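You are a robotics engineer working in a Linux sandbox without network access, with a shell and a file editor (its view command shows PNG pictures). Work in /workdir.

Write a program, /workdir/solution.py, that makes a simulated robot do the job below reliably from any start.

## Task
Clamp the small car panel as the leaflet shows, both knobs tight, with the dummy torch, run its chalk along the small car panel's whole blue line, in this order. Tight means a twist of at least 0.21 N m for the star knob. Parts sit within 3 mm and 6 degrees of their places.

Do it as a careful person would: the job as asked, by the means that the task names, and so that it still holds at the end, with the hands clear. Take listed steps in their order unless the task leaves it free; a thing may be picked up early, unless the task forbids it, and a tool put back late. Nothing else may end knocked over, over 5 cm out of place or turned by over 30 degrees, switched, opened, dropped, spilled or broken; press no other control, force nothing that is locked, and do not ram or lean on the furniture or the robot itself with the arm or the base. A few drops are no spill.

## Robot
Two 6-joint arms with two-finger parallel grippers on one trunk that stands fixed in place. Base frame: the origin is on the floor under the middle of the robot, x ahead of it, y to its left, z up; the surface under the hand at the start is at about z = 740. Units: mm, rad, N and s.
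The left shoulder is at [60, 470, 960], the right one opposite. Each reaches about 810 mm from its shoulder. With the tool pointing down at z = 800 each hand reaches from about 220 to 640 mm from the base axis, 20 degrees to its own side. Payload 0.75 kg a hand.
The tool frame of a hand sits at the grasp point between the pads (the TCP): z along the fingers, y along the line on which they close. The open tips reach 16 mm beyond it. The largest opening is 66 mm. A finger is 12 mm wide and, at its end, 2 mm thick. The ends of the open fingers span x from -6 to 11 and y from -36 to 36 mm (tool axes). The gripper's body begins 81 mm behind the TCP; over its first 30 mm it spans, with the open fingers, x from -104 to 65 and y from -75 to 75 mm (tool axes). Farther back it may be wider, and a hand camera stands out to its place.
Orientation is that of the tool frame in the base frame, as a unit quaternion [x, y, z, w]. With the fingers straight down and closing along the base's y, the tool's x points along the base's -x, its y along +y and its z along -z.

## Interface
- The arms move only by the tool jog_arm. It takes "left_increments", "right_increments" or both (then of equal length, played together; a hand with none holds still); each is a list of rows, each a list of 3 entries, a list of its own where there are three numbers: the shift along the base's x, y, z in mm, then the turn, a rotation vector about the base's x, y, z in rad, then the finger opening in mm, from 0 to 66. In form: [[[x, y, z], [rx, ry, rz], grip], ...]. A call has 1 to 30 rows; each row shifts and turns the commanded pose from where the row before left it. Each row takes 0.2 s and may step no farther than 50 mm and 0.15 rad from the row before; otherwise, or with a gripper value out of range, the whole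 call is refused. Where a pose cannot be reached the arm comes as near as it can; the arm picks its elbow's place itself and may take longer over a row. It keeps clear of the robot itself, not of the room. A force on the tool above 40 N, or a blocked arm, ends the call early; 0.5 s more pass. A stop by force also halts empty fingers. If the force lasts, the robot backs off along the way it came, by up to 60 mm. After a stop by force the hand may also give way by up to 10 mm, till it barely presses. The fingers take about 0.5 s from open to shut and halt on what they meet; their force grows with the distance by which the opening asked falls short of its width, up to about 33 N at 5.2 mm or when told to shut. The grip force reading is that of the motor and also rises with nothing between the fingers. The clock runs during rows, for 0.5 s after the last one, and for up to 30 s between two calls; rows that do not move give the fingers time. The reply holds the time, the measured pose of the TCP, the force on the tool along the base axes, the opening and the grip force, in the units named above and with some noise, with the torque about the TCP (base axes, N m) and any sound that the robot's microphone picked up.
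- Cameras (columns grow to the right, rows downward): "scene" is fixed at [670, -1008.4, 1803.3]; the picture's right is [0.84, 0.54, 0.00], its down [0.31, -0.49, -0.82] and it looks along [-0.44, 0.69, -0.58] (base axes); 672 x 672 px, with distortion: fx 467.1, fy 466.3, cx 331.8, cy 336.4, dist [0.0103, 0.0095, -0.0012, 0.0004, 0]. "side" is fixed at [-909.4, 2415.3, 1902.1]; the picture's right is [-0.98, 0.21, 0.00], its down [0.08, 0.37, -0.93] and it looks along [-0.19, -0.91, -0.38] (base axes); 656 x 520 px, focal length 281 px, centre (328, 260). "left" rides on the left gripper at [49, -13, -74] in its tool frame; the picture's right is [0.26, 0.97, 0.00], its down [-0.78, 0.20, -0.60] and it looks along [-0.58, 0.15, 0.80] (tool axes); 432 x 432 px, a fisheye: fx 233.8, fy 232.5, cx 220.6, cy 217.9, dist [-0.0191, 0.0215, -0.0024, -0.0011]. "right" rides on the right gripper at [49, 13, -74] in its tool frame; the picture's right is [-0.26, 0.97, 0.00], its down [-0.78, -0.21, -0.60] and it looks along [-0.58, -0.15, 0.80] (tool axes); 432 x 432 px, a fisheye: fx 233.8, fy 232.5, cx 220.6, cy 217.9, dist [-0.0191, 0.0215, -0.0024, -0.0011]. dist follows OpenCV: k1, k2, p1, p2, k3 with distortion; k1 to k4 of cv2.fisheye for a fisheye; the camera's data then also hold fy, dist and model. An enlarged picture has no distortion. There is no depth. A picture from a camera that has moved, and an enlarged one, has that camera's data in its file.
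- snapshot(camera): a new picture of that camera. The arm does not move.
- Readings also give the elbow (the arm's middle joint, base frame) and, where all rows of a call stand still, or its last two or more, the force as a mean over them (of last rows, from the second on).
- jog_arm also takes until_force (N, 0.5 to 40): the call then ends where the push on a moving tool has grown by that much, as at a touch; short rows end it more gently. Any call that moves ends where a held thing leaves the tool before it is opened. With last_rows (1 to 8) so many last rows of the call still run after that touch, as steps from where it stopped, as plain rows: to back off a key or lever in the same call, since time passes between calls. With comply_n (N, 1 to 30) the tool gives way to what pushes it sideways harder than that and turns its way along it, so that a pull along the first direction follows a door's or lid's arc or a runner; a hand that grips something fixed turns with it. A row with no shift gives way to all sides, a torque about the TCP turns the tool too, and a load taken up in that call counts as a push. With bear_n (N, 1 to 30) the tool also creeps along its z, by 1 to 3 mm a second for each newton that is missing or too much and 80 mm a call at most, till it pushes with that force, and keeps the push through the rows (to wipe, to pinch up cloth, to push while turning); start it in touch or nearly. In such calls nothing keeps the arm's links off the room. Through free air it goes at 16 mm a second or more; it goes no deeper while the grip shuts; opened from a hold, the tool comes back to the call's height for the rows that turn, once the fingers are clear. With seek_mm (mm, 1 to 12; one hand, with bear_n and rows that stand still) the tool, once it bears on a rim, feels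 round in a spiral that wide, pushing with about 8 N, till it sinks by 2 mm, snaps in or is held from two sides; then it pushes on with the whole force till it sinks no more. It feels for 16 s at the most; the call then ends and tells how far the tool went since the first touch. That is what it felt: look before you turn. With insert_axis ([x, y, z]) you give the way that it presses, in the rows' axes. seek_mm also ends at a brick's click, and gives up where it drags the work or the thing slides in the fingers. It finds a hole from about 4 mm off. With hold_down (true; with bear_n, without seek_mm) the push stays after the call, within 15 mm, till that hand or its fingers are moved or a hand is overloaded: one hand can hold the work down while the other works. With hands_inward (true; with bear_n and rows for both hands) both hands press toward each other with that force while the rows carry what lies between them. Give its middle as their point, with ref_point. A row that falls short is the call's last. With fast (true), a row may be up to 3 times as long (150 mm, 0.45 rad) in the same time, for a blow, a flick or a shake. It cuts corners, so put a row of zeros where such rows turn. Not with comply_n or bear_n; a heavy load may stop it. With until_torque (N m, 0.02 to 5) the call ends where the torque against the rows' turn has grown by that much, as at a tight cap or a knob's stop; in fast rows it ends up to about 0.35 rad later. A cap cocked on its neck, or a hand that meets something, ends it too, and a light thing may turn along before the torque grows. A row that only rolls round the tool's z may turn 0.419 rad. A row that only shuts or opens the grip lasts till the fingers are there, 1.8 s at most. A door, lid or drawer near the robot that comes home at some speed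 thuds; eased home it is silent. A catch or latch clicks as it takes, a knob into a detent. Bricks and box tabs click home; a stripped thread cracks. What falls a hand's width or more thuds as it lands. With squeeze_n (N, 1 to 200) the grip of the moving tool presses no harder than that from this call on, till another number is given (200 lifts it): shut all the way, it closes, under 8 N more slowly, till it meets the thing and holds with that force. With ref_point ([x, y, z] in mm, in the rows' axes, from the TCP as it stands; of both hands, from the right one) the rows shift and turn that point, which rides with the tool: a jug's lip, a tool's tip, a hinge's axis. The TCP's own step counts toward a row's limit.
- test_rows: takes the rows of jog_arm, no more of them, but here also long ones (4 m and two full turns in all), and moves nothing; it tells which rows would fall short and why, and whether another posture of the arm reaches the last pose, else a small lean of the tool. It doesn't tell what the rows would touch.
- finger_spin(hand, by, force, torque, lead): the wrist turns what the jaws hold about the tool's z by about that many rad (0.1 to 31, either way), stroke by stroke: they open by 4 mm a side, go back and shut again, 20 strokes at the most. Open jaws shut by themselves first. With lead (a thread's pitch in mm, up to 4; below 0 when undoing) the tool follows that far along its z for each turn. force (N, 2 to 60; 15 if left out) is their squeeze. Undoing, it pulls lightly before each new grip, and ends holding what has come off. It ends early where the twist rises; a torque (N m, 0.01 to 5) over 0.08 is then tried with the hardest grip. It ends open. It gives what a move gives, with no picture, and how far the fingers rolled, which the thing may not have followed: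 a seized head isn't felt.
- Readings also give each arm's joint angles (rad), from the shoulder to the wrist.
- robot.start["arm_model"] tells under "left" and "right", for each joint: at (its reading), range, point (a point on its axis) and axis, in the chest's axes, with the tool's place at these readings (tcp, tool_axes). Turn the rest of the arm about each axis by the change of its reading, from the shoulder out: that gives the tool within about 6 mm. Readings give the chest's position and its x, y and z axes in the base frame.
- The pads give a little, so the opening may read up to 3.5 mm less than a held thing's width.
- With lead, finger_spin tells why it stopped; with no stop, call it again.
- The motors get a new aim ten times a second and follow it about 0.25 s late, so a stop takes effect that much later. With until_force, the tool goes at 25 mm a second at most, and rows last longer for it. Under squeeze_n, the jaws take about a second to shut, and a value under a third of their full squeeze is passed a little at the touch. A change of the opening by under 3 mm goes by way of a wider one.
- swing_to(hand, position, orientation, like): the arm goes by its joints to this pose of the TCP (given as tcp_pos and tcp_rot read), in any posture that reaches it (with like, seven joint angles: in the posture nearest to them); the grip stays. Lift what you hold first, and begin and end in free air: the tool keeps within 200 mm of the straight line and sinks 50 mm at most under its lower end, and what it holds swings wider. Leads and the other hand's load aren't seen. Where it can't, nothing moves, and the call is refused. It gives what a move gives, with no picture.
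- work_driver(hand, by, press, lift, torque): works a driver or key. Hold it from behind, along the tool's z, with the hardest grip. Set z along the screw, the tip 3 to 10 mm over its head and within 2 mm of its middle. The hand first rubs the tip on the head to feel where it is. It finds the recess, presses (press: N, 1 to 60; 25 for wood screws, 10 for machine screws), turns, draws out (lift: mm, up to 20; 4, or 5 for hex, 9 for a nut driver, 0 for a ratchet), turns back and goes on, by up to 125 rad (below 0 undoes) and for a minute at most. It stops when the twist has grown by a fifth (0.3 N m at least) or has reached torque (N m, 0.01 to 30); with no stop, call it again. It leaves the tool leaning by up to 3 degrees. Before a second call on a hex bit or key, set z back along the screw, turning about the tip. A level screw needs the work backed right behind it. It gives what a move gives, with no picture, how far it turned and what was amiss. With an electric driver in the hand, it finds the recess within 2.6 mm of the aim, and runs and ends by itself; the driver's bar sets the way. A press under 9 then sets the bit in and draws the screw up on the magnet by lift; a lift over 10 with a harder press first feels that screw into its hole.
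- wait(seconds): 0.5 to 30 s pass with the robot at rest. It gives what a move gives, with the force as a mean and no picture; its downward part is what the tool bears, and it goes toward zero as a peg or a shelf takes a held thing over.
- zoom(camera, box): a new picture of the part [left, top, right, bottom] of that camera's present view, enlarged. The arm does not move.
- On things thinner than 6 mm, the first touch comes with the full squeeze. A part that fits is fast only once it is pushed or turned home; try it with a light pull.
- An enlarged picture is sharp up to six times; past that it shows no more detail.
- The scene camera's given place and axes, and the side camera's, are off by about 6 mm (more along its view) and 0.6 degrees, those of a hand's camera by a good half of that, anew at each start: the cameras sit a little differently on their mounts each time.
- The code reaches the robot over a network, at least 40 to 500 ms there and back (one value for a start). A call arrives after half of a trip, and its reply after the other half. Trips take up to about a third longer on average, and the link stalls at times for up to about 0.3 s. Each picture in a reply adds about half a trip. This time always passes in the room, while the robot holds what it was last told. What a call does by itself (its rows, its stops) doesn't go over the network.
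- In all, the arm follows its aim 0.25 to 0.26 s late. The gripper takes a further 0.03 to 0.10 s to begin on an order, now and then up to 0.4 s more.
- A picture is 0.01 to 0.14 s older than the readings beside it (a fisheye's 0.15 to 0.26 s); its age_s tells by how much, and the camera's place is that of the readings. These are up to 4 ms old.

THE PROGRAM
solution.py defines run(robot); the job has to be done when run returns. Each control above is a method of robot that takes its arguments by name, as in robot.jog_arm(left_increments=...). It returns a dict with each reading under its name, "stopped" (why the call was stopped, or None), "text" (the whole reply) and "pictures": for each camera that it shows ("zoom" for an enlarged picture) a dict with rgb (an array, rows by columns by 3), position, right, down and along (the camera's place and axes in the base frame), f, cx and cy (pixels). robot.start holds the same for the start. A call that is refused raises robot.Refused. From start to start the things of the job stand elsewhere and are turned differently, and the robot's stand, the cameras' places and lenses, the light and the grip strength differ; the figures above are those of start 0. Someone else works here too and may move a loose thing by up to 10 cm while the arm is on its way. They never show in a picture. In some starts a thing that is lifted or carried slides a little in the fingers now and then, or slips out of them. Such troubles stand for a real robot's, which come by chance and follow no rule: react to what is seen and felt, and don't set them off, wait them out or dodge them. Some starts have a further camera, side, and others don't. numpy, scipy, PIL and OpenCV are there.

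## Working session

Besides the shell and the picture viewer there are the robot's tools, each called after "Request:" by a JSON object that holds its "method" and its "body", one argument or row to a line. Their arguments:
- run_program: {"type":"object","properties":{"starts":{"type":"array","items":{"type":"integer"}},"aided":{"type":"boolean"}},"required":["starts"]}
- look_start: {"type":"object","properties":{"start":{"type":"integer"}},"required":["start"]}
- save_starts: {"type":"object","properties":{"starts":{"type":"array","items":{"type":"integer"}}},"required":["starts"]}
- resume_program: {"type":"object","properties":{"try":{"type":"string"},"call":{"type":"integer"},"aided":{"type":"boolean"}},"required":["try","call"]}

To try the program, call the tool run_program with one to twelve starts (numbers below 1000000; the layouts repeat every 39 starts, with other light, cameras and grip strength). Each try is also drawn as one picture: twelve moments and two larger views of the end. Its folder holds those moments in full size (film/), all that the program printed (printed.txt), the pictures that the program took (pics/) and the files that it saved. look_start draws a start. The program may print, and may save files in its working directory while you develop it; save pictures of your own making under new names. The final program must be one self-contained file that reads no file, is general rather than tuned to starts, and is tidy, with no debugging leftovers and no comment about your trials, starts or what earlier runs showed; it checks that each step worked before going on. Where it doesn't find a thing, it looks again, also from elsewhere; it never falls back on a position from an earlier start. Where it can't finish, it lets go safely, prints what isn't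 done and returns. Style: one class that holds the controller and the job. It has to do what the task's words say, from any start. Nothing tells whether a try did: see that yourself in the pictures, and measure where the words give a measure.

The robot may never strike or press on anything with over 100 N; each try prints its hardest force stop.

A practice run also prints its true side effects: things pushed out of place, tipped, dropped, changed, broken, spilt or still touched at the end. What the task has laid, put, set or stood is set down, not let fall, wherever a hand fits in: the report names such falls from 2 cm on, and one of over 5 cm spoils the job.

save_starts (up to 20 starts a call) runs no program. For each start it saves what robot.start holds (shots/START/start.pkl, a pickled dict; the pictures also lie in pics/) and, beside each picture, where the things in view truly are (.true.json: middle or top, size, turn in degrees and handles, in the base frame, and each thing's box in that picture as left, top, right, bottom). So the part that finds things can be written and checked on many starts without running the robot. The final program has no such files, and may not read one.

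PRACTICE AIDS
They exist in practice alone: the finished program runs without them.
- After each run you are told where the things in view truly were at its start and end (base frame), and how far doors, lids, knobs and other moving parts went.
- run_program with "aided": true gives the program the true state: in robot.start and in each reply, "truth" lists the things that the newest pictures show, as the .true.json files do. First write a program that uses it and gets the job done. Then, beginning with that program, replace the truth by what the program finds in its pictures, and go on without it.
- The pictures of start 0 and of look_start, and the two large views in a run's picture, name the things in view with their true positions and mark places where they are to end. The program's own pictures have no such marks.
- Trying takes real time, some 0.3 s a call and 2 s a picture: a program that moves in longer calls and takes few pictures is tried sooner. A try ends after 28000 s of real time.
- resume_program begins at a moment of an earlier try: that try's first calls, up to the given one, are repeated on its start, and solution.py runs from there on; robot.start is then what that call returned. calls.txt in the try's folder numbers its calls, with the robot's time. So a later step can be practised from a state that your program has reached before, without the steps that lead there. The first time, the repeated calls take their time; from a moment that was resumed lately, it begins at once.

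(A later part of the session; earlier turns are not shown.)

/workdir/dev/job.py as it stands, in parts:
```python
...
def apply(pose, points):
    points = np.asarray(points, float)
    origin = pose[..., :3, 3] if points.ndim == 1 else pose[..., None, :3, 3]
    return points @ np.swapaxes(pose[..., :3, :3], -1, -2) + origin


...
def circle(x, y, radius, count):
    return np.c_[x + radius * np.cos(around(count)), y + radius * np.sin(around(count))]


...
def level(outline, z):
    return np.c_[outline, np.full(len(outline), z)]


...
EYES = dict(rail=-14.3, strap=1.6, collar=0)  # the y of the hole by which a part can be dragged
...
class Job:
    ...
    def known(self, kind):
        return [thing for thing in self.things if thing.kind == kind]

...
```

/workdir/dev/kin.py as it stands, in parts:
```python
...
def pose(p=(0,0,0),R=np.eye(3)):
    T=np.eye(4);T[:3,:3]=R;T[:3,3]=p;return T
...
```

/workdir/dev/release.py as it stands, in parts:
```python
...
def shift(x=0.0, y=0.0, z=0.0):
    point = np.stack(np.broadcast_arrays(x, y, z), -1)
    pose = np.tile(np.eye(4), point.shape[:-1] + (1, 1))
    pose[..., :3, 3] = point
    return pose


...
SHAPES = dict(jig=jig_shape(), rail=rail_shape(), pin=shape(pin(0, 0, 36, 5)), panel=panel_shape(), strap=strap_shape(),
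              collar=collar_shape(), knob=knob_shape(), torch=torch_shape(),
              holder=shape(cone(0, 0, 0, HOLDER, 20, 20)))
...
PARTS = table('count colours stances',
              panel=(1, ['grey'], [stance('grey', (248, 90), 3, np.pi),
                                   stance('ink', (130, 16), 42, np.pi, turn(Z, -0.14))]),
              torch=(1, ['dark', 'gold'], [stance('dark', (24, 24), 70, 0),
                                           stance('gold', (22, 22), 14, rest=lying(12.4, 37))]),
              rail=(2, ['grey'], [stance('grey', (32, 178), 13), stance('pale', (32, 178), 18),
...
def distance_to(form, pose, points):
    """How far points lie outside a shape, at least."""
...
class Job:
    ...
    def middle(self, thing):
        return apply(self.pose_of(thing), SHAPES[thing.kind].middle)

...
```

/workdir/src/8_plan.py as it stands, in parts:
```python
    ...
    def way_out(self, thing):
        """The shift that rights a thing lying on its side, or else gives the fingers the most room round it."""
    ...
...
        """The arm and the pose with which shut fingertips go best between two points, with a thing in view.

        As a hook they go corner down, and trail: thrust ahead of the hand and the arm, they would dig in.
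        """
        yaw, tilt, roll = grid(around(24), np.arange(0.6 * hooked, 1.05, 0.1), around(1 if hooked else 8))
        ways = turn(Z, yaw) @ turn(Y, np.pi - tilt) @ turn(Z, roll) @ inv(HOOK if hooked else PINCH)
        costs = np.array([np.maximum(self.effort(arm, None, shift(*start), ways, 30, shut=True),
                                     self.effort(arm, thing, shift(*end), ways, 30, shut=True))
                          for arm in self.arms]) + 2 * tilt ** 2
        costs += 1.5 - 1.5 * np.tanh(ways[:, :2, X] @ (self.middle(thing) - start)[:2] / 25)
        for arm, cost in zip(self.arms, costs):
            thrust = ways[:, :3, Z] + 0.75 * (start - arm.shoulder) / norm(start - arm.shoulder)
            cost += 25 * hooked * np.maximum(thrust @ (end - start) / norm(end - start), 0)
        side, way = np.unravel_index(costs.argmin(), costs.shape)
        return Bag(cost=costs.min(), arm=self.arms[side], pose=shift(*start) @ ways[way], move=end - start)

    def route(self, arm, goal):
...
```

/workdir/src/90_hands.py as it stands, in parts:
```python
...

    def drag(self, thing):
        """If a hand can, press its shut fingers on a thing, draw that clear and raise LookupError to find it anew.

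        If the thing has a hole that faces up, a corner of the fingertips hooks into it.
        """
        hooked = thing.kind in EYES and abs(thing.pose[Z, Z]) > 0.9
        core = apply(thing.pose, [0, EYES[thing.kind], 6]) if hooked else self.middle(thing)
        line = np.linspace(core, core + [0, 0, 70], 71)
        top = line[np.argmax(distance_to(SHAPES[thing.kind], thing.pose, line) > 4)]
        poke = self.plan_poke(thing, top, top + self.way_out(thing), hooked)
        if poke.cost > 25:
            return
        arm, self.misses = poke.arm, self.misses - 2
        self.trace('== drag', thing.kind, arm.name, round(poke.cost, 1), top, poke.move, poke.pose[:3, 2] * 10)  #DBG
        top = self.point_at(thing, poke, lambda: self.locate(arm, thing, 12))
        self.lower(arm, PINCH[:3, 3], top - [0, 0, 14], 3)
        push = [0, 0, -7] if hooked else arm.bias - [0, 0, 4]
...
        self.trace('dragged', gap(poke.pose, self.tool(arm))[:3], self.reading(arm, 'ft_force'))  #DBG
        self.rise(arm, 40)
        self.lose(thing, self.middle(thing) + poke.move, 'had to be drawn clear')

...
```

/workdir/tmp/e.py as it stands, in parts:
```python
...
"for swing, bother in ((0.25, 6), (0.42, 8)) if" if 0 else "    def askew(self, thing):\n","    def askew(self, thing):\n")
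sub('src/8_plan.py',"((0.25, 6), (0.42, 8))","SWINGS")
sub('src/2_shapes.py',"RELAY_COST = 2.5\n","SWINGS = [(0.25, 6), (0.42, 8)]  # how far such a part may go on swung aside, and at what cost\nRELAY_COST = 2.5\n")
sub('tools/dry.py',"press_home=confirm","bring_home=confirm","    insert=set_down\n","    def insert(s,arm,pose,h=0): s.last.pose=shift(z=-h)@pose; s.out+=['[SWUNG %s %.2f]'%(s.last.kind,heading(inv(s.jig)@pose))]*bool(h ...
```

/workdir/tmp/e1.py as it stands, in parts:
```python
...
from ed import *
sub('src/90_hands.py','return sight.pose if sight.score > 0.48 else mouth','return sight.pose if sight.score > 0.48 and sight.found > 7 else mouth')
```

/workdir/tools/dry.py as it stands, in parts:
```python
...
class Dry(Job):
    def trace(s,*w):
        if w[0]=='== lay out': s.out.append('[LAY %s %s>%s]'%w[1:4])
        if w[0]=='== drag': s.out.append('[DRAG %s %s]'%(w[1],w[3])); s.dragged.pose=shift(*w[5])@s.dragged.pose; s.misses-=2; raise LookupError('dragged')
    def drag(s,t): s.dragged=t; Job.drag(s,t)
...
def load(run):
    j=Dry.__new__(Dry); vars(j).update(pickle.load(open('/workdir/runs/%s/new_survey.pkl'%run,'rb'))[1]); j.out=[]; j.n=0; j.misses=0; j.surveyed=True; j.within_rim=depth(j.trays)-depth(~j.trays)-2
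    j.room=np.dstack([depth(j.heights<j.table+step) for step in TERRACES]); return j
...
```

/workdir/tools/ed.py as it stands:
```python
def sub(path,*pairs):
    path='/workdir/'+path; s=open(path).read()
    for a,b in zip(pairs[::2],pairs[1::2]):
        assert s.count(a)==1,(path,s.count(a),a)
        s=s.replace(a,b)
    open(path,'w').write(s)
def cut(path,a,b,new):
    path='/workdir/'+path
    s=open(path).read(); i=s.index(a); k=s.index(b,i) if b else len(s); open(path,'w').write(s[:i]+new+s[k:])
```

Request:
{"method": "run_program", "body": {
  "starts": [71,35,74],
  "aided": true
}}

```text
start 71: the program ran to its end; ended at 195 s after 99 calls; force stops 0; side effects: none; picture: runs/051_start71/film.png
truly, at the start (base frame, mm): trim jig middle [531.0, 37.0, 777.0], turned 169.0 degrees; jig rail middle [452.0, 404.0, 756.0], turned -91.0 degrees; locating pin middle [322.0, 282.0, 749.0], turned 98.0 degrees; jig rail middle [451.0, 329.0, 756.0], turned -91.0 degrees; locating pin middle [458.0, 530.0, 758.0], turned -52.0 degrees; small car panel middle [599.0, 332.0, 771.0], turned -91.0 degrees; jig strap middle [654.0, -184.0, 746.0], turned -120.0 degrees; jig strap middle [316.0, -45.0, 746.0], turned -30.0 degrees; thrust collar middle [427.0, -383.0, 744.0], turned -138.0 degrees; thrust collar middle [583.0, -156.0, 749.0], turned 73.0 degrees; star knob middle [379.0, -253.0, 756.0], turned 143.0 degrees; star knob middle [296.0, -244.0, 751.0], turned 11.0 degrees; dummy torch middle [554.0, -274.0, 810.0], turned -90.0 degrees; blue panel tray middle [499.0, 333.0, 749.0], turned -91.0 degrees; blue clamp tray middle [470.0, -235.0, 772.0], turned -90.0 degrees
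truly, at the end (base frame, mm): trim jig middle [531.0, 37.0, 777.0], turned 169.0 degrees; jig rail middle [446.0, 419.0, 756.0], turned -94.0 degrees; locating pin middle [322.0, 282.0, 749.0], turned 98.0 degrees; jig rail middle [451.0, 329.0, 756.0], turned -91.0 degrees; locating pin middle [458.0, 530.0, 758.0], turned -52.0 degrees; small car panel middle [599.0, 332.0, 771.0], turned -91.0 degrees; jig strap middle [654.0, -184.0, 746.0], turned -120.0 degrees; jig strap middle [316.0, -45.0, 746.0], turned -30.0 degrees; thrust collar middle [427.0, -383.0, 744.0], turned -138.0 degrees; thrust collar middle [568.0, -174.0, 749.0], turned 100.0 degrees; star knob middle [379.0, -253.0, 756.0], turned 143.0 degrees; star knob middle [296.0, -244.0, 751.0], turned 11.0 degrees; dummy torch middle [554.0, -274.0, 810.0], turned -90.0 degrees; blue panel tray middle [499.0, 333.0, 749.0], turned -91.0 degrees; black hose middle [408.0, -595.0, 744.0]; black plug middle [543.0, -545.0, 749.0], turned -90.0 degrees

start 35: the program ran to its end; ended at 202 s after 108 calls; force stops 0; side effects: none; picture: runs/051_start35/film.png
truly, at the start (base frame, mm): trim jig middle [455.0, -15.0, 777.0], turned -89.0 degrees; jig rail middle [397.0, 402.0, 756.0], turned -102.0 degrees; locating pin middle [376.0, 202.0, 763.0], turned 129.0 degrees; jig rail middle [396.0, 320.0, 756.0], turned -93.0 degrees; locating pin middle [306.0, 152.0, 758.0], turned 16.0 degrees; small car panel middle [544.0, 318.0, 771.0], turned -93.0 degrees; jig strap middle [437.0, -228.0, 751.0], turned 125.0 degrees; jig strap middle [483.0, -425.0, 746.0], turned -17.0 degrees; thrust collar middle [245.0, -274.0, 744.0], turned 150.0 degrees; thrust collar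 middle [299.0, -294.0, 749.0], turned -112.0 degrees; star knob middle [286.0, 7.0, 751.0], turned 20.0 degrees; star knob middle [278.0, -108.0, 751.0], turned -109.0 degrees; dummy torch middle [504.0, -325.0, 810.0], turned -90.0 degrees; blue clamp tray middle [420.0, -285.0, 772.0], turned -90.0 degrees; black plug middle [493.0, -595.0, 749.0], turned -90.0 degrees; blue panel tray middle [444.0, 322.0, 749.0], turned -93.0 degrees
truly, at the end (base frame, mm): trim jig middle [455.0, -15.0, 777.0], turned -89.0 degrees; jig rail middle [388.0, 374.0, 756.0], turned -101.0 degrees; locating pin middle [376.0, 202.0, 763.0], turned 129.0 degrees; jig rail middle [396.0, 320.0, 756.0], turned -93.0 degrees; locating pin middle [306.0, 152.0, 758.0], turned 16.0 degrees; small car panel middle [544.0, 318.0, 771.0], turned -93.0 degrees; jig strap middle [439.0, -247.0, 751.0], turned 126.0 degrees; jig strap middle [483.0, -425.0, 746.0], turned -17.0 degrees; thrust collar middle [245.0, -274.0, 744.0], turned 150.0 degrees; thrust collar middle [306.0, -292.0, 749.0], turned -111.0 degrees; star knob middle [286.0, 7.0, 751.0], turned 20.0 degrees; star knob middle [278.0, -108.0, 751.0], turned -109.0 degrees; dummy torch middle [504.0, -325.0, 810.0], turned -90.0 degrees; blue panel tray middle [444.0, 322.0, 749.0], turned -93.0 degrees; black hose middle [358.0, -645.0, 744.0]; blue clamp tray middle [420.0, -285.0, 772.0], turned -90.0 degrees

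start 74: the program ran to its end; ended at 231 s after 120 calls; force stops 0; side effects: none; picture: runs/051_start74/film.png
truly, at the start (base frame, mm): trim jig middle [455.0, -15.0, 777.0], turned -89.0 degrees; jig rail middle [397.0, 402.0, 756.0], turned -102.0 degrees; locating pin middle [376.0, 202.0, 763.0], turned 129.0 degrees; jig rail middle [396.0, 320.0, 756.0], turned -93.0 degrees; locating pin middle [306.0, 152.0, 758.0], turned 16.0 degrees; small car panel middle [544.0, 318.0, 771.0], turned -93.0 degrees; jig strap middle [437.0, -228.0, 751.0], turned 125.0 degrees; jig strap middle [483.0, -425.0, 746.0], turned -17.0 degrees; thrust collar middle [245.0, -274.0, 744.0], turned 150.0 degrees; thrust collar middle [299.0, -294.0, 749.0], turned -112.0 degrees; star knob middle [286.0, 7.0, 751.0], turned 20.0 degrees; star knob middle [278.0, -108.0, 751.0], turned -109.0 degrees; dummy torch middle [504.0, -325.0, 810.0], turned -90.0 degrees; blue clamp tray middle [420.0, -285.0, 772.0], turned -90.0 degrees; blue panel tray middle [444.0, 322.0, 749.0], turned -93.0 degrees; jig leaflet middle [731.0, -60.0, 873.0], turned -88.0 degrees
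truly, at the end (base frame, mm): trim jig middle [455.0, -15.0, 777.0], turned -89.0 degrees; jig rail middle [400.0, 389.0, 756.0], turned -105.0 degrees; locating pin middle [376.0, 202.0, 763.0], turned 129.0 degrees; jig rail middle [396.0, 320.0, 756.0], turned -93.0 degrees; locating pin middle [306.0, 152.0, 758.0], turned 16.0 degrees; small car panel middle [544.0, 318.0, 771.0], turned -93.0 degrees; jig strap middle [439.0, -242.0, 751.0], turned 127.0 degrees; jig strap middle [483.0, -425.0, 746.0], turned -17.0 degrees; thrust collar middle [245.0, -274.0, 744.0], turned 150.0 degrees; thrust collar middle [308.0, -291.0, 749.0], turned -111.0 degrees; star knob middle [286.0, 7.0, 751.0], turned 20.0 degrees; star knob middle [278.0, -108.0, 751.0], turned -109.0 degrees; dummy torch middle [504.0, -325.0, 810.0], turned -90.0 degrees; blue panel tray middle [444.0, 322.0, 749.0], turned -93.0 degrees; black hose middle [358.0, -645.0, 744.0]; blue clamp tray middle [420.0, -285.0, 772.0], turned -90.0 degrees
```

```bash
cd /workdir; for s in 71 35 74; do echo "--- $s"; sed -n '/MARK parts/,$p' runs/051_start$s/log.txt | grep -v "route\|hover\|search" | grep "dragged\|NOW\|== drag\|FAIL\|Error\|TROUB" | cut -c1-170 | head -45; done
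```

```text
--- 71
61 132 NOW collar [(0, [584.0, -157.0, 748.0]), (0, [428.0, -385.0, 743.0])] [([427.0, -383.0, 744.0], 0), ([583.0, -156.0, 749.0], 0)]
61 132 == drag collar right 2.4 [ 584.  -157.2  756.8] [-14.  -24.2   0. ] [ 5.6  0.  -8.3]
76 153 dragged [-15.9 -21.3  -5.5] [ 4.   4.6 -0.4]
79 159 NOW collar [(0, [428.0, -385.0, 743.0]), (0, [569.0, -177.0, 748.0])] [([427.0, -383.0, 744.0], 0), ([568.0, -174.0, 749.0], 0)]
79 159 NOW strap [(0, [318.0, -45.0, 744.0]), (0, [655.0, -187.0, 746.0])] [([654.0, -184.0, 746.0], 0), ([316.0, -45.0, 746.0], 0)]
79 159 NOW strap [(0, [318.0, -45.0, 744.0]), (0, [655.0, -187.0, 746.0])] [([654.0, -184.0, 746.0], 0), ([316.0, -45.0, 746.0], 0)]
79 159 NOW rail [(0, [456.0, 328.0, 754.0]), (0, [457.0, 404.0, 755.0])] [([452.0, 404.0, 756.0], 0), ([451.0, 329.0, 756.0], 0)]
79 159 == drag rail left 2.1 [442.7 403.9 768.9] [-14.   24.2   0. ] [-2.8 -4.9 -8.3]
96 187 dragged [-8.3 17.8 -5.8] [ 6.1 -4.   4. ]
99 195 NOW rail [(0, [456.0, 328.0, 754.0]), (0, [451.0, 418.0, 755.0])] [([446.0, 419.0, 756.0], 0), ([451.0, 329.0, 756.0], 0)]
--- 35
61 122 NOW collar [(0, [248.0, -273.0, 742.0]), (0, [303.0, -294.0, 748.0])] [([245.0, -274.0, 744.0], 0), ([299.0, -294.0, 749.0], 0)]
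61 122 == drag collar right 2.9 [ 302.8 -293.6  755.9] [28.  0.  0.] [-5.5  1.5 -8.3]
77 146 TROUBLE stopped in row 7 (right hand): the force on the tool changed by as much as was asked; the commanded pose now lies on the row's line, as far along as the to
77 146 dragged [ 6.8  2.7 -6.6] [2.4 0.  3.6]
82 158 NOW collar [(0, [248.0, -273.0, 742.0]), (0, [309.0, -291.0, 747.0])] [([245.0, -274.0, 744.0], 0), ([306.0, -292.0, 749.0], 0)]
82 158 NOW strap [(0, [442.0, -229.0, 750.0]), (0, [485.0, -426.0, 744.0])] [([437.0, -228.0, 751.0], 0), ([483.0, -425.0, 746.0], 0)]
82 158 == drag strap right 2.4 [ 440.6 -229.7  760.6] [  0. -28.   0.] [ 4.9 -2.8 -8.3]
98 177 dragged [ -0.3 -18.9  -5.6] [1.9 6.3 0.8]
101 183 NOW strap [(0, [485.0, -426.0, 744.0]), (0, [443.0, -247.0, 750.0])] [([439.0, -247.0, 751.0], 0), ([483.0, -425.0, 746.0], 0)]
101 183 NOW rail [(0, [404.0, 321.0, 753.0]), (0, [403.0, 404.0, 755.0])] [([397.0, 402.0, 756.0], 0), ([396.0, 320.0, 756.0], 0)]
101 183 == drag rail left 2.2 [389.3 406.7 769.4] [  0. -28.   0.] [-1.5  5.5 -8.3]
108 202 NOW rail [(0, [404.0, 321.0, 753.0]), (0, [394.0, 374.0, 755.0])] [([388.0, 374.0, 756.0], 0), ([396.0, 320.0, 756.0], 0)]
--- 74
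61 129 NOW collar [(0, [303.0, -294.0, 747.0]), (0, [248.0, -273.0, 742.0])] [([245.0, -274.0, 744.0], 0), ([299.0, -294.0, 749.0], 0)]
61 129 == drag collar right 2.9 [ 302.9 -293.8  755.6] [28.  0.  0.] [-5.5  1.5 -8.3]
77 155 TROUBLE stopped in row 8 (right hand): the force on the tool changed by as much as was asked; the commanded pose now lies on the row's line, as far along as the to
77 155 dragged [ 9.1  3.7 -6.7] [3.  2.3 2.5]
82 167 NOW collar [(0, [248.0, -273.0, 742.0]), (0, [312.0, -291.0, 747.0])] [([245.0, -274.0, 744.0], 0), ([308.0, -291.0, 749.0], 0)]
82 167 NOW strap [(0, [441.0, -229.0, 749.0]), (0, [484.0, -426.0, 744.0])] [([437.0, -228.0, 751.0], 0), ([483.0, -425.0, 746.0], 0)]
82 167 == drag strap right 2.4 [ 439.5 -230.2  759.6] [  0. -28.   0.] [ 4.9 -2.8 -8.3]
98 188 dragged [  0.4 -13.4  -4.7] [1.5 7.1 4. ]
101 194 NOW strap [(0, [484.0, -426.0, 744.0]), (0, [443.0, -242.0, 749.0])] [([439.0, -242.0, 751.0], 0), ([483.0, -425.0, 746.0], 0)]
101 194 NOW rail [(0, [403.0, 404.0, 755.0]), (0, [403.0, 321.0, 753.0])] [([397.0, 402.0, 756.0], 0), ([396.0, 320.0, 756.0], 0)]
101 194 == drag rail left 2.2 [388.7 406.5 768.9] [  0. -28.   0.] [-1.5  5.5 -8.3]
117 223 dragged [  4.6 -15.7  -5.8] [-7.9 11.5 17.7]
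120 230 NOW rail [(0, [403.0, 321.0, 753.0]), (0, [406.0, 389.0, 754.0])] [([400.0, 389.0, 756.0], 0), ([396.0, 320.0, 756.0], 0)]
```

```bash
cd /workdir/tools; python3 - <<'E'
from ed import *
cut('src/8_plan.py',"        for arm, cost in zip(self.arms, costs):\n            thrust","        side, way = np.unravel_index(costs.argmin(), costs.shape)\n        return Bag(cost=costs.min(), arm=self.arms[side], pose","")
sub('src/8_plan.py',"As a hook they go corner down, and trail: thrust ahead of the hand and the arm, they would dig in.","As a hook they lean so that a corner points down.")
E
cd ..; sh build.sh; cp runs/051_start71/mark_parts.pkl runs/051_start71/new_survey.pkl; cd tools; cat > x6.py <<'E'
from dry import *
np.set_printoptions(precision=1,suppress=True,linewidth=200)
j=load('051_start71'); t=max(j.known('strap'),key=lambda t:t.pose[0,3]); print(t.pose, j.way_out(t))
top=apply(t.pose,[0,1.6,16.5])
for m in level(circle(0,0,28,12),0): print(m,j.plan_poke(t,top,top+m,True).cost.round(1),j.plan_poke(t,top,top+m).cost.round(1))
E
python3 x6.py
```

```text
[[  -0.5    0.9   -0.   654.8]
 [  -0.9   -0.5   -0.  -187. ]
 [  -0.     0.     1.   740.3]
 [   0.     0.     0.     1. ]] [ -0. -28.   0.]
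[28.  0.  0.] 2.7 4.5
[24.2 14.   0. ] 2.9 4.7
[14.  24.2  0. ] 2.7 4.4
[ 0. 28.  0.] 2.4 4.0
[-14.   24.2   0. ] 2.4 4.0
[-24.2  14.    0. ] 2.5 4.0
[-28.   0.   0.] 2.9 4.0
[-24.2 -14.    0. ] 4.4 5.1
[-14.  -24.2   0. ] 61.0 5.4
[ -0. -28.   0.] 52.5 4.2
[ 14.  -24.2   0. ] 2.5 4.2
[ 24.2 -14.    0. ] 2.7 4.4
```

```bash
cd /workdir/tools; python3 - <<'E'
from ed import *
cut('src/90_hands.py','    def drag(self, thing):',"        if poke.cost > 25:",'''    def drag(self, thing):
        """If a hand can, press its shut fingers on a thing, draw that clear and raise LookupError to find it anew."""
        poke = self.plan_drag(thing)
''')
sub('src/90_hands.py',"round(poke.cost, 1), top, poke.move, poke.pose[:3, 2] * 10)","round(poke.cost, 1), poke.hooked, poke.move, poke.pose[:3, 2] * 10)","[0, 0, -7] if hooked else","[0, 0, -7] if poke.hooked else")
sub('src/8_plan.py','''pose=shift(*start) @ ways[way], move=end - start)
''','''pose=shift(*start) @ ways[way], move=end - start,
                   hooked=hooked)

    def plan_drag(self, thing):
        """The poke that draws a thing clear: hooked into a hole that faces up if that can be done, else on its top."""
        move, cores, pokes = self.way_out(thing), [self.middle(thing)], []
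        if thing.kind in EYES and abs(thing.pose[Z, Z]) > 0.9:
            cores.append(apply(thing.pose, [0, EYES[thing.kind], 6]))
        for core, hooked in zip(cores, (False, True)):
            line = np.linspace(core, core + [0, 0, 70], 71)
            top = line[np.argmax(distance_to(SHAPES[thing.kind], thing.pose, line) > 4)]
            pokes.append(self.plan_poke(thing, top, top + move, hooked))
        return min(pokes, key=lambda poke: poke.cost - 12 * poke.hooked)
''')
sub('tools/dry.py',"shift(*w[5])@s.dragged.pose","shift(*w[5])@s.dragged.pose")
E
cd ..; sh build.sh; sh release.sh; awk 'length>120' dev/release.py; python3 tools/lint.py dev/release.py; diff dev/release_046.py dev/release.py; cd tools; cat > x6.py <<'E'
from dry import *
np.set_printoptions(precision=1,suppress=True,linewidth=200)
j=load('051_start71')
for t in j.things:
    if t.kind in PARTS: p=j.plan_drag(t); print(t.kind,p.cost.round(1),p.hooked,p.move)
E
python3 x6.py
```

```text
2202 dev/release.py
unused globals ['run']
unused methods ['__init__']
unknown self set() set never read []
shift shadows {'y', 'x'}
inverse shadows {'y', 'x'}
hand_balls shadows {'y', 'x'}
circle shadows {'y', 'x'}
edge shadows {'piece'}
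ring shadows {'y', 'x'}
cone shadows {'y', 'x'}
prism shadows {'y', 'piece', 'x'}
shape shadows {'kind'}
jig_shape shadows {'y', 'x'}
pin shadows {'x'}
blue_line shadows {'x'}
dome shadows {'y', 'x'}
table shadows {'kind'}
grips shadows {'kind'}
spins shadows {'kind'}
lobes shadows {'kind'}
perch shadows {'kind'}
hanging shadows {'kind'}
hangs shadows {'kind'}
attitudes shadows {'kind'}
stance_of shadows {'kind'}
gape shadows {'kind'}
project shadows {'y', 'x'}
contours shadows {'y', 'x'}
patch shadows {'y', 'x'}
picture shadows {'box'}
new_thing shadows {'kind'}
spot shadows {'y', 'x'}
proposals shadows {'kind'}
search shadows {'kind'}
known shadows {'kind'}
missing shadows {'kind'}
free_seats shadows {'kind', 'x'}
take_stock shadows {'kind'}
foresee shadows {'kind'}
pairing shadows {'kind'}
assign shadows {'kind'}
free_places shadows {'y', 'x'}
sweep shadows {'y', 'x'}
follow_clue shadows {'kind'}
recover shadows {'kind'}
check_hold shadows {'kind'}
measure shadows {'kind'}
lay_out shadows {'kind'}
swing_in shadows {'y'}
mount shadows {'kind'}
work shadows {'kind'}
lines 2202 long []
94a95
> HOOK = shift(8.3, 0, 16.1)  # their corner on the camera's side
400a402
> EYES = dict(rail=-14.3, strap=1.6, collar=0)  # the y of the hole by which a part can be dragged
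403,405c405,407
< # How each part is held: the width between the fingertips, where they may meet, their headings, how far out of square
< # they may come at it, how many turns of the part hold alike, the axis about which it is taken not to turn in the
< # fingers, and its weight (N).
---
> # How each part is held: the width between the fingertips, the most that they read when shut on it alone, where they
> # may meet, their headings, how far out of square they may come at it, how many turns of the part hold alike, the axis
> # about which it is taken not to turn in the fingers, and its weight (N).
407,414c409,416
< HOLDS = table('width points yaws slant spins steady weight',
<               panel=(56, [(x, 0, 28) for x in (0, -10, 10, -20, 20)], [0], 0.2, 2, [], 1.5),
<               torch=(25, [(0, 0, 105)], [0], 0, 24, [Z], 0.7),
<               rail=(30, [(0, y, 12) for y in (5, -20, 30, -40, 45, -55, 60)], ACROSS, 0.3, 1, [Y], 2.7),
<               strap=(24, [(0, y, 7) for y in (3, -18, 18, 33)], ACROSS, 0.3, 1, [Y], 0.6),
<               knob=(32, [(0, 0, 16)], [0], 0.2, 24, [], 0.2),
<               pin=(10, [(0, 0, 24)], [0], 0, 24, [Z], 0.2),
<               collar=(22, [(0, 0, 5), (0, 0, 7)], [0], 0, 24, [Z], 0.2))
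---
> HOLDS = table('width most points yaws slant spins steady weight',
>               panel=(56, 58, [(x, 0, 28) for x in (0, -10, 10, -20, 20)], [0], 0.2, 2, [], 1.5),
>               torch=(25, 27, [(0, 0, 105)], [0], 0, 24, [Z], 0.7),
>               rail=(30, 31.5, [(0, y, 12) for y in (5, -20, 30, -40, 45, -55, 60)], ACROSS, 0.3, 1, [Y], 2.7),
>               strap=(24, 25.3, [(0, y, 7) for y in (3, -18, 18, 33)], ACROSS, 0.3, 1, [Y], 0.6),
>               knob=(32, 34, [(0, 0, 16)], [0], 0.2, 24, [], 0.2),
>               pin=(10, 12, [(0, 0, 24)], [0], 0, 24, [Z], 0.2),
>               collar=(22, 21.8, [(0, 0, 5), (0, 0, 7)], [0], 0, 24, [Z], 0.2))
884c886
<     def send(self, arm, commands, rests=0):
---
>     def send(self, arm, commands, rests=0, **limits):
896c898
<             reply = self.robot.jog_arm(**{f'{arm.name}_increments': increments})
---
>             reply = self.robot.jog_arm(**{f'{arm.name}_increments': increments}, **limits)
912c914
<     def follow(self, arm, route, pace=35.0, rests=0):
---
>     def follow(self, arm, route, pace=35.0, rests=0, **limits):
925c927
<         return self.send(arm, commands, rests)
---
>         return self.send(arm, commands, rests, **limits)
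1190a1193
>         self.within_rim = depth(self.trays) - depth(~self.trays) - 2
1250a1254,1260
>     def astride(self, tools, balls):
>         """The cost of tool poses in which the fingertips would shut on a tray's rim too."""
>         tips = apply(tools, balls[balls[:, Z] > PINCH[Z, 3], :3])
>         side = np.sign(self.within_rim[cell_of(tips.mean(-2, keepdims=True))])
>         nearness = (3 - side * self.within_rim[cell_of(tips)]) * (tips[..., Z] < self.table + 14.5)
>         return np.clip(6 * nearness.max(-1), 0, 30)
> 
1270c1280
<         cost[fine] += np.where(lowest < -1.5, np.inf, 2 * np.maximum(1 - lowest, 0))
---
>         cost[fine] += np.where(lowest < -1.5, np.inf, 2 * np.maximum(1 - lowest, 0)) + self.astride(tools[fine], balls)
1382,1385c1392,1398
<     def plan_poke(self, thing, start, end):
<         """The arm and the pose with which shut fingertips go best between two points, with a thing in view."""
<         yaw, tilt, roll = grid(around(24), np.arange(0, 1.1, 0.1), around(8))
<         ways = turn(Z, yaw) @ turn(Y, np.pi - tilt) @ turn(Z, roll) @ inv(PINCH)
---
>     def plan_poke(self, thing, start, end, hooked=False):
>         """The arm and the pose with which shut fingertips go best between two points, with a thing in view.
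> 
>         As a hook they lean so that a corner points down.
>         """
>         yaw, tilt, roll = grid(around(24), np.arange(0.6 * hooked, 1.05, 0.1), around(1 if hooked else 8))
>         ways = turn(Z, yaw) @ turn(Y, np.pi - tilt) @ turn(Z, roll) @ inv(HOOK if hooked else PINCH)
1391c1404,1416
<         return Bag(cost=costs.min(), arm=self.arms[side], pose=shift(*start) @ ways[way], move=end - start)
---
>         return Bag(cost=costs.min(), arm=self.arms[side], pose=shift(*start) @ ways[way], move=end - start,
>                    hooked=hooked)
> 
>     def plan_drag(self, thing):
>         """The poke that draws a thing clear: hooked into a hole that faces up if that can be done, else on its top."""
>         move, cores, pokes = self.way_out(thing), [self.middle(thing)], []
>         if thing.kind in EYES and abs(thing.pose[Z, Z]) > 0.9:
>             cores.append(apply(thing.pose, [0, EYES[thing.kind], 6]))
>         for core, hooked in zip(cores, (False, True)):
>             line = np.linspace(core, core + [0, 0, 70], 71)
>             top = line[np.argmax(distance_to(SHAPES[thing.kind], thing.pose, line) > 4)]
>             pokes.append(self.plan_poke(thing, top, top + move, hooked))
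>         return min(pokes, key=lambda poke: poke.cost - 12 * poke.hooked)
1642c1667
<         if self.reading(arm, 'width') > HOLDS[thing.kind].width + 2:
---
>         if self.reading(arm, 'width') > HOLDS[thing.kind].most:
1669,1671c1694
<         line = np.linspace(self.middle(thing), self.middle(thing) + [0, 0, 70], 71)
<         top = line[np.argmax(distance_to(SHAPES[thing.kind], thing.pose, line) > 4)]
<         poke = self.plan_poke(thing, top, top + self.way_out(thing))
---
>         poke = self.plan_drag(thing)
1677,1678c1700,1702
<         end = within_reach(arm, shift(*arm.bias + 1.2 * poke.move - [0, 0, 4]) @ self.tool(arm))
<         self.follow(arm, [motor_joints(arm, end)], 4, rests=2)
---
>         push = [0, 0, -7] if poke.hooked else arm.bias - [0, 0, 4]
>         end = within_reach(arm, shift(*1.2 * poke.move + push) @ self.tool(arm))
>         self.follow(arm, [motor_joints(arm, end)], 4, rests=2, until_force=22)
2150c2174
<         for _ in range(10):
---
>         for _ in range(14):
panel 1.9 False [-28.   0.   0.]
torch 2.1 False [-14.   24.2   0. ]
rail 1.9 True [-14.  -24.2   0. ]
rail 2.1 True [-14.   24.2   0. ]
strap 2.3 True [ 0. 28.  0.]
strap 3.9 False [  0. -28.   0.]
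knob 2.1 False [28.  0.  0.]
knob 2.1 False [14.  24.2  0. ]
pin 1.9 False [-24.2 -14.    0. ]
collar 2.4 True [-14.  -24.2   0. ]
collar 2.4 True [28.  0.  0.]
```

```bash
cd /workdir; sed -i 's/collar=(22, 21.8,/collar=(22, 22.2,/' src/2_shapes.py; sh build.sh; sh release.sh; cp dev/release.py solution.py; cp dev/release.py dev/release_052.py; cp -r src src_052; ls runs | sed 's/.*start//' | sort -nu | tr '\n' ' '; df -h /workdir | tail -1; free -m | head -2
```

```text
2202 dev/release.py
0 1 2 3 4 5 6 7 8 10 11 13 15 17 18 20 21 22 23 24 25 26 27 28 29 30 31 32 33 34 35 36 37 38 39 42 43 45 46 47 48 49 54 56 57 59 61 71 74 88 /dev/vda        252G   22G   61G  26% /
               total        used        free      shared  buff/cache   available
Mem:            3984         362        3299          13         582        3621
```

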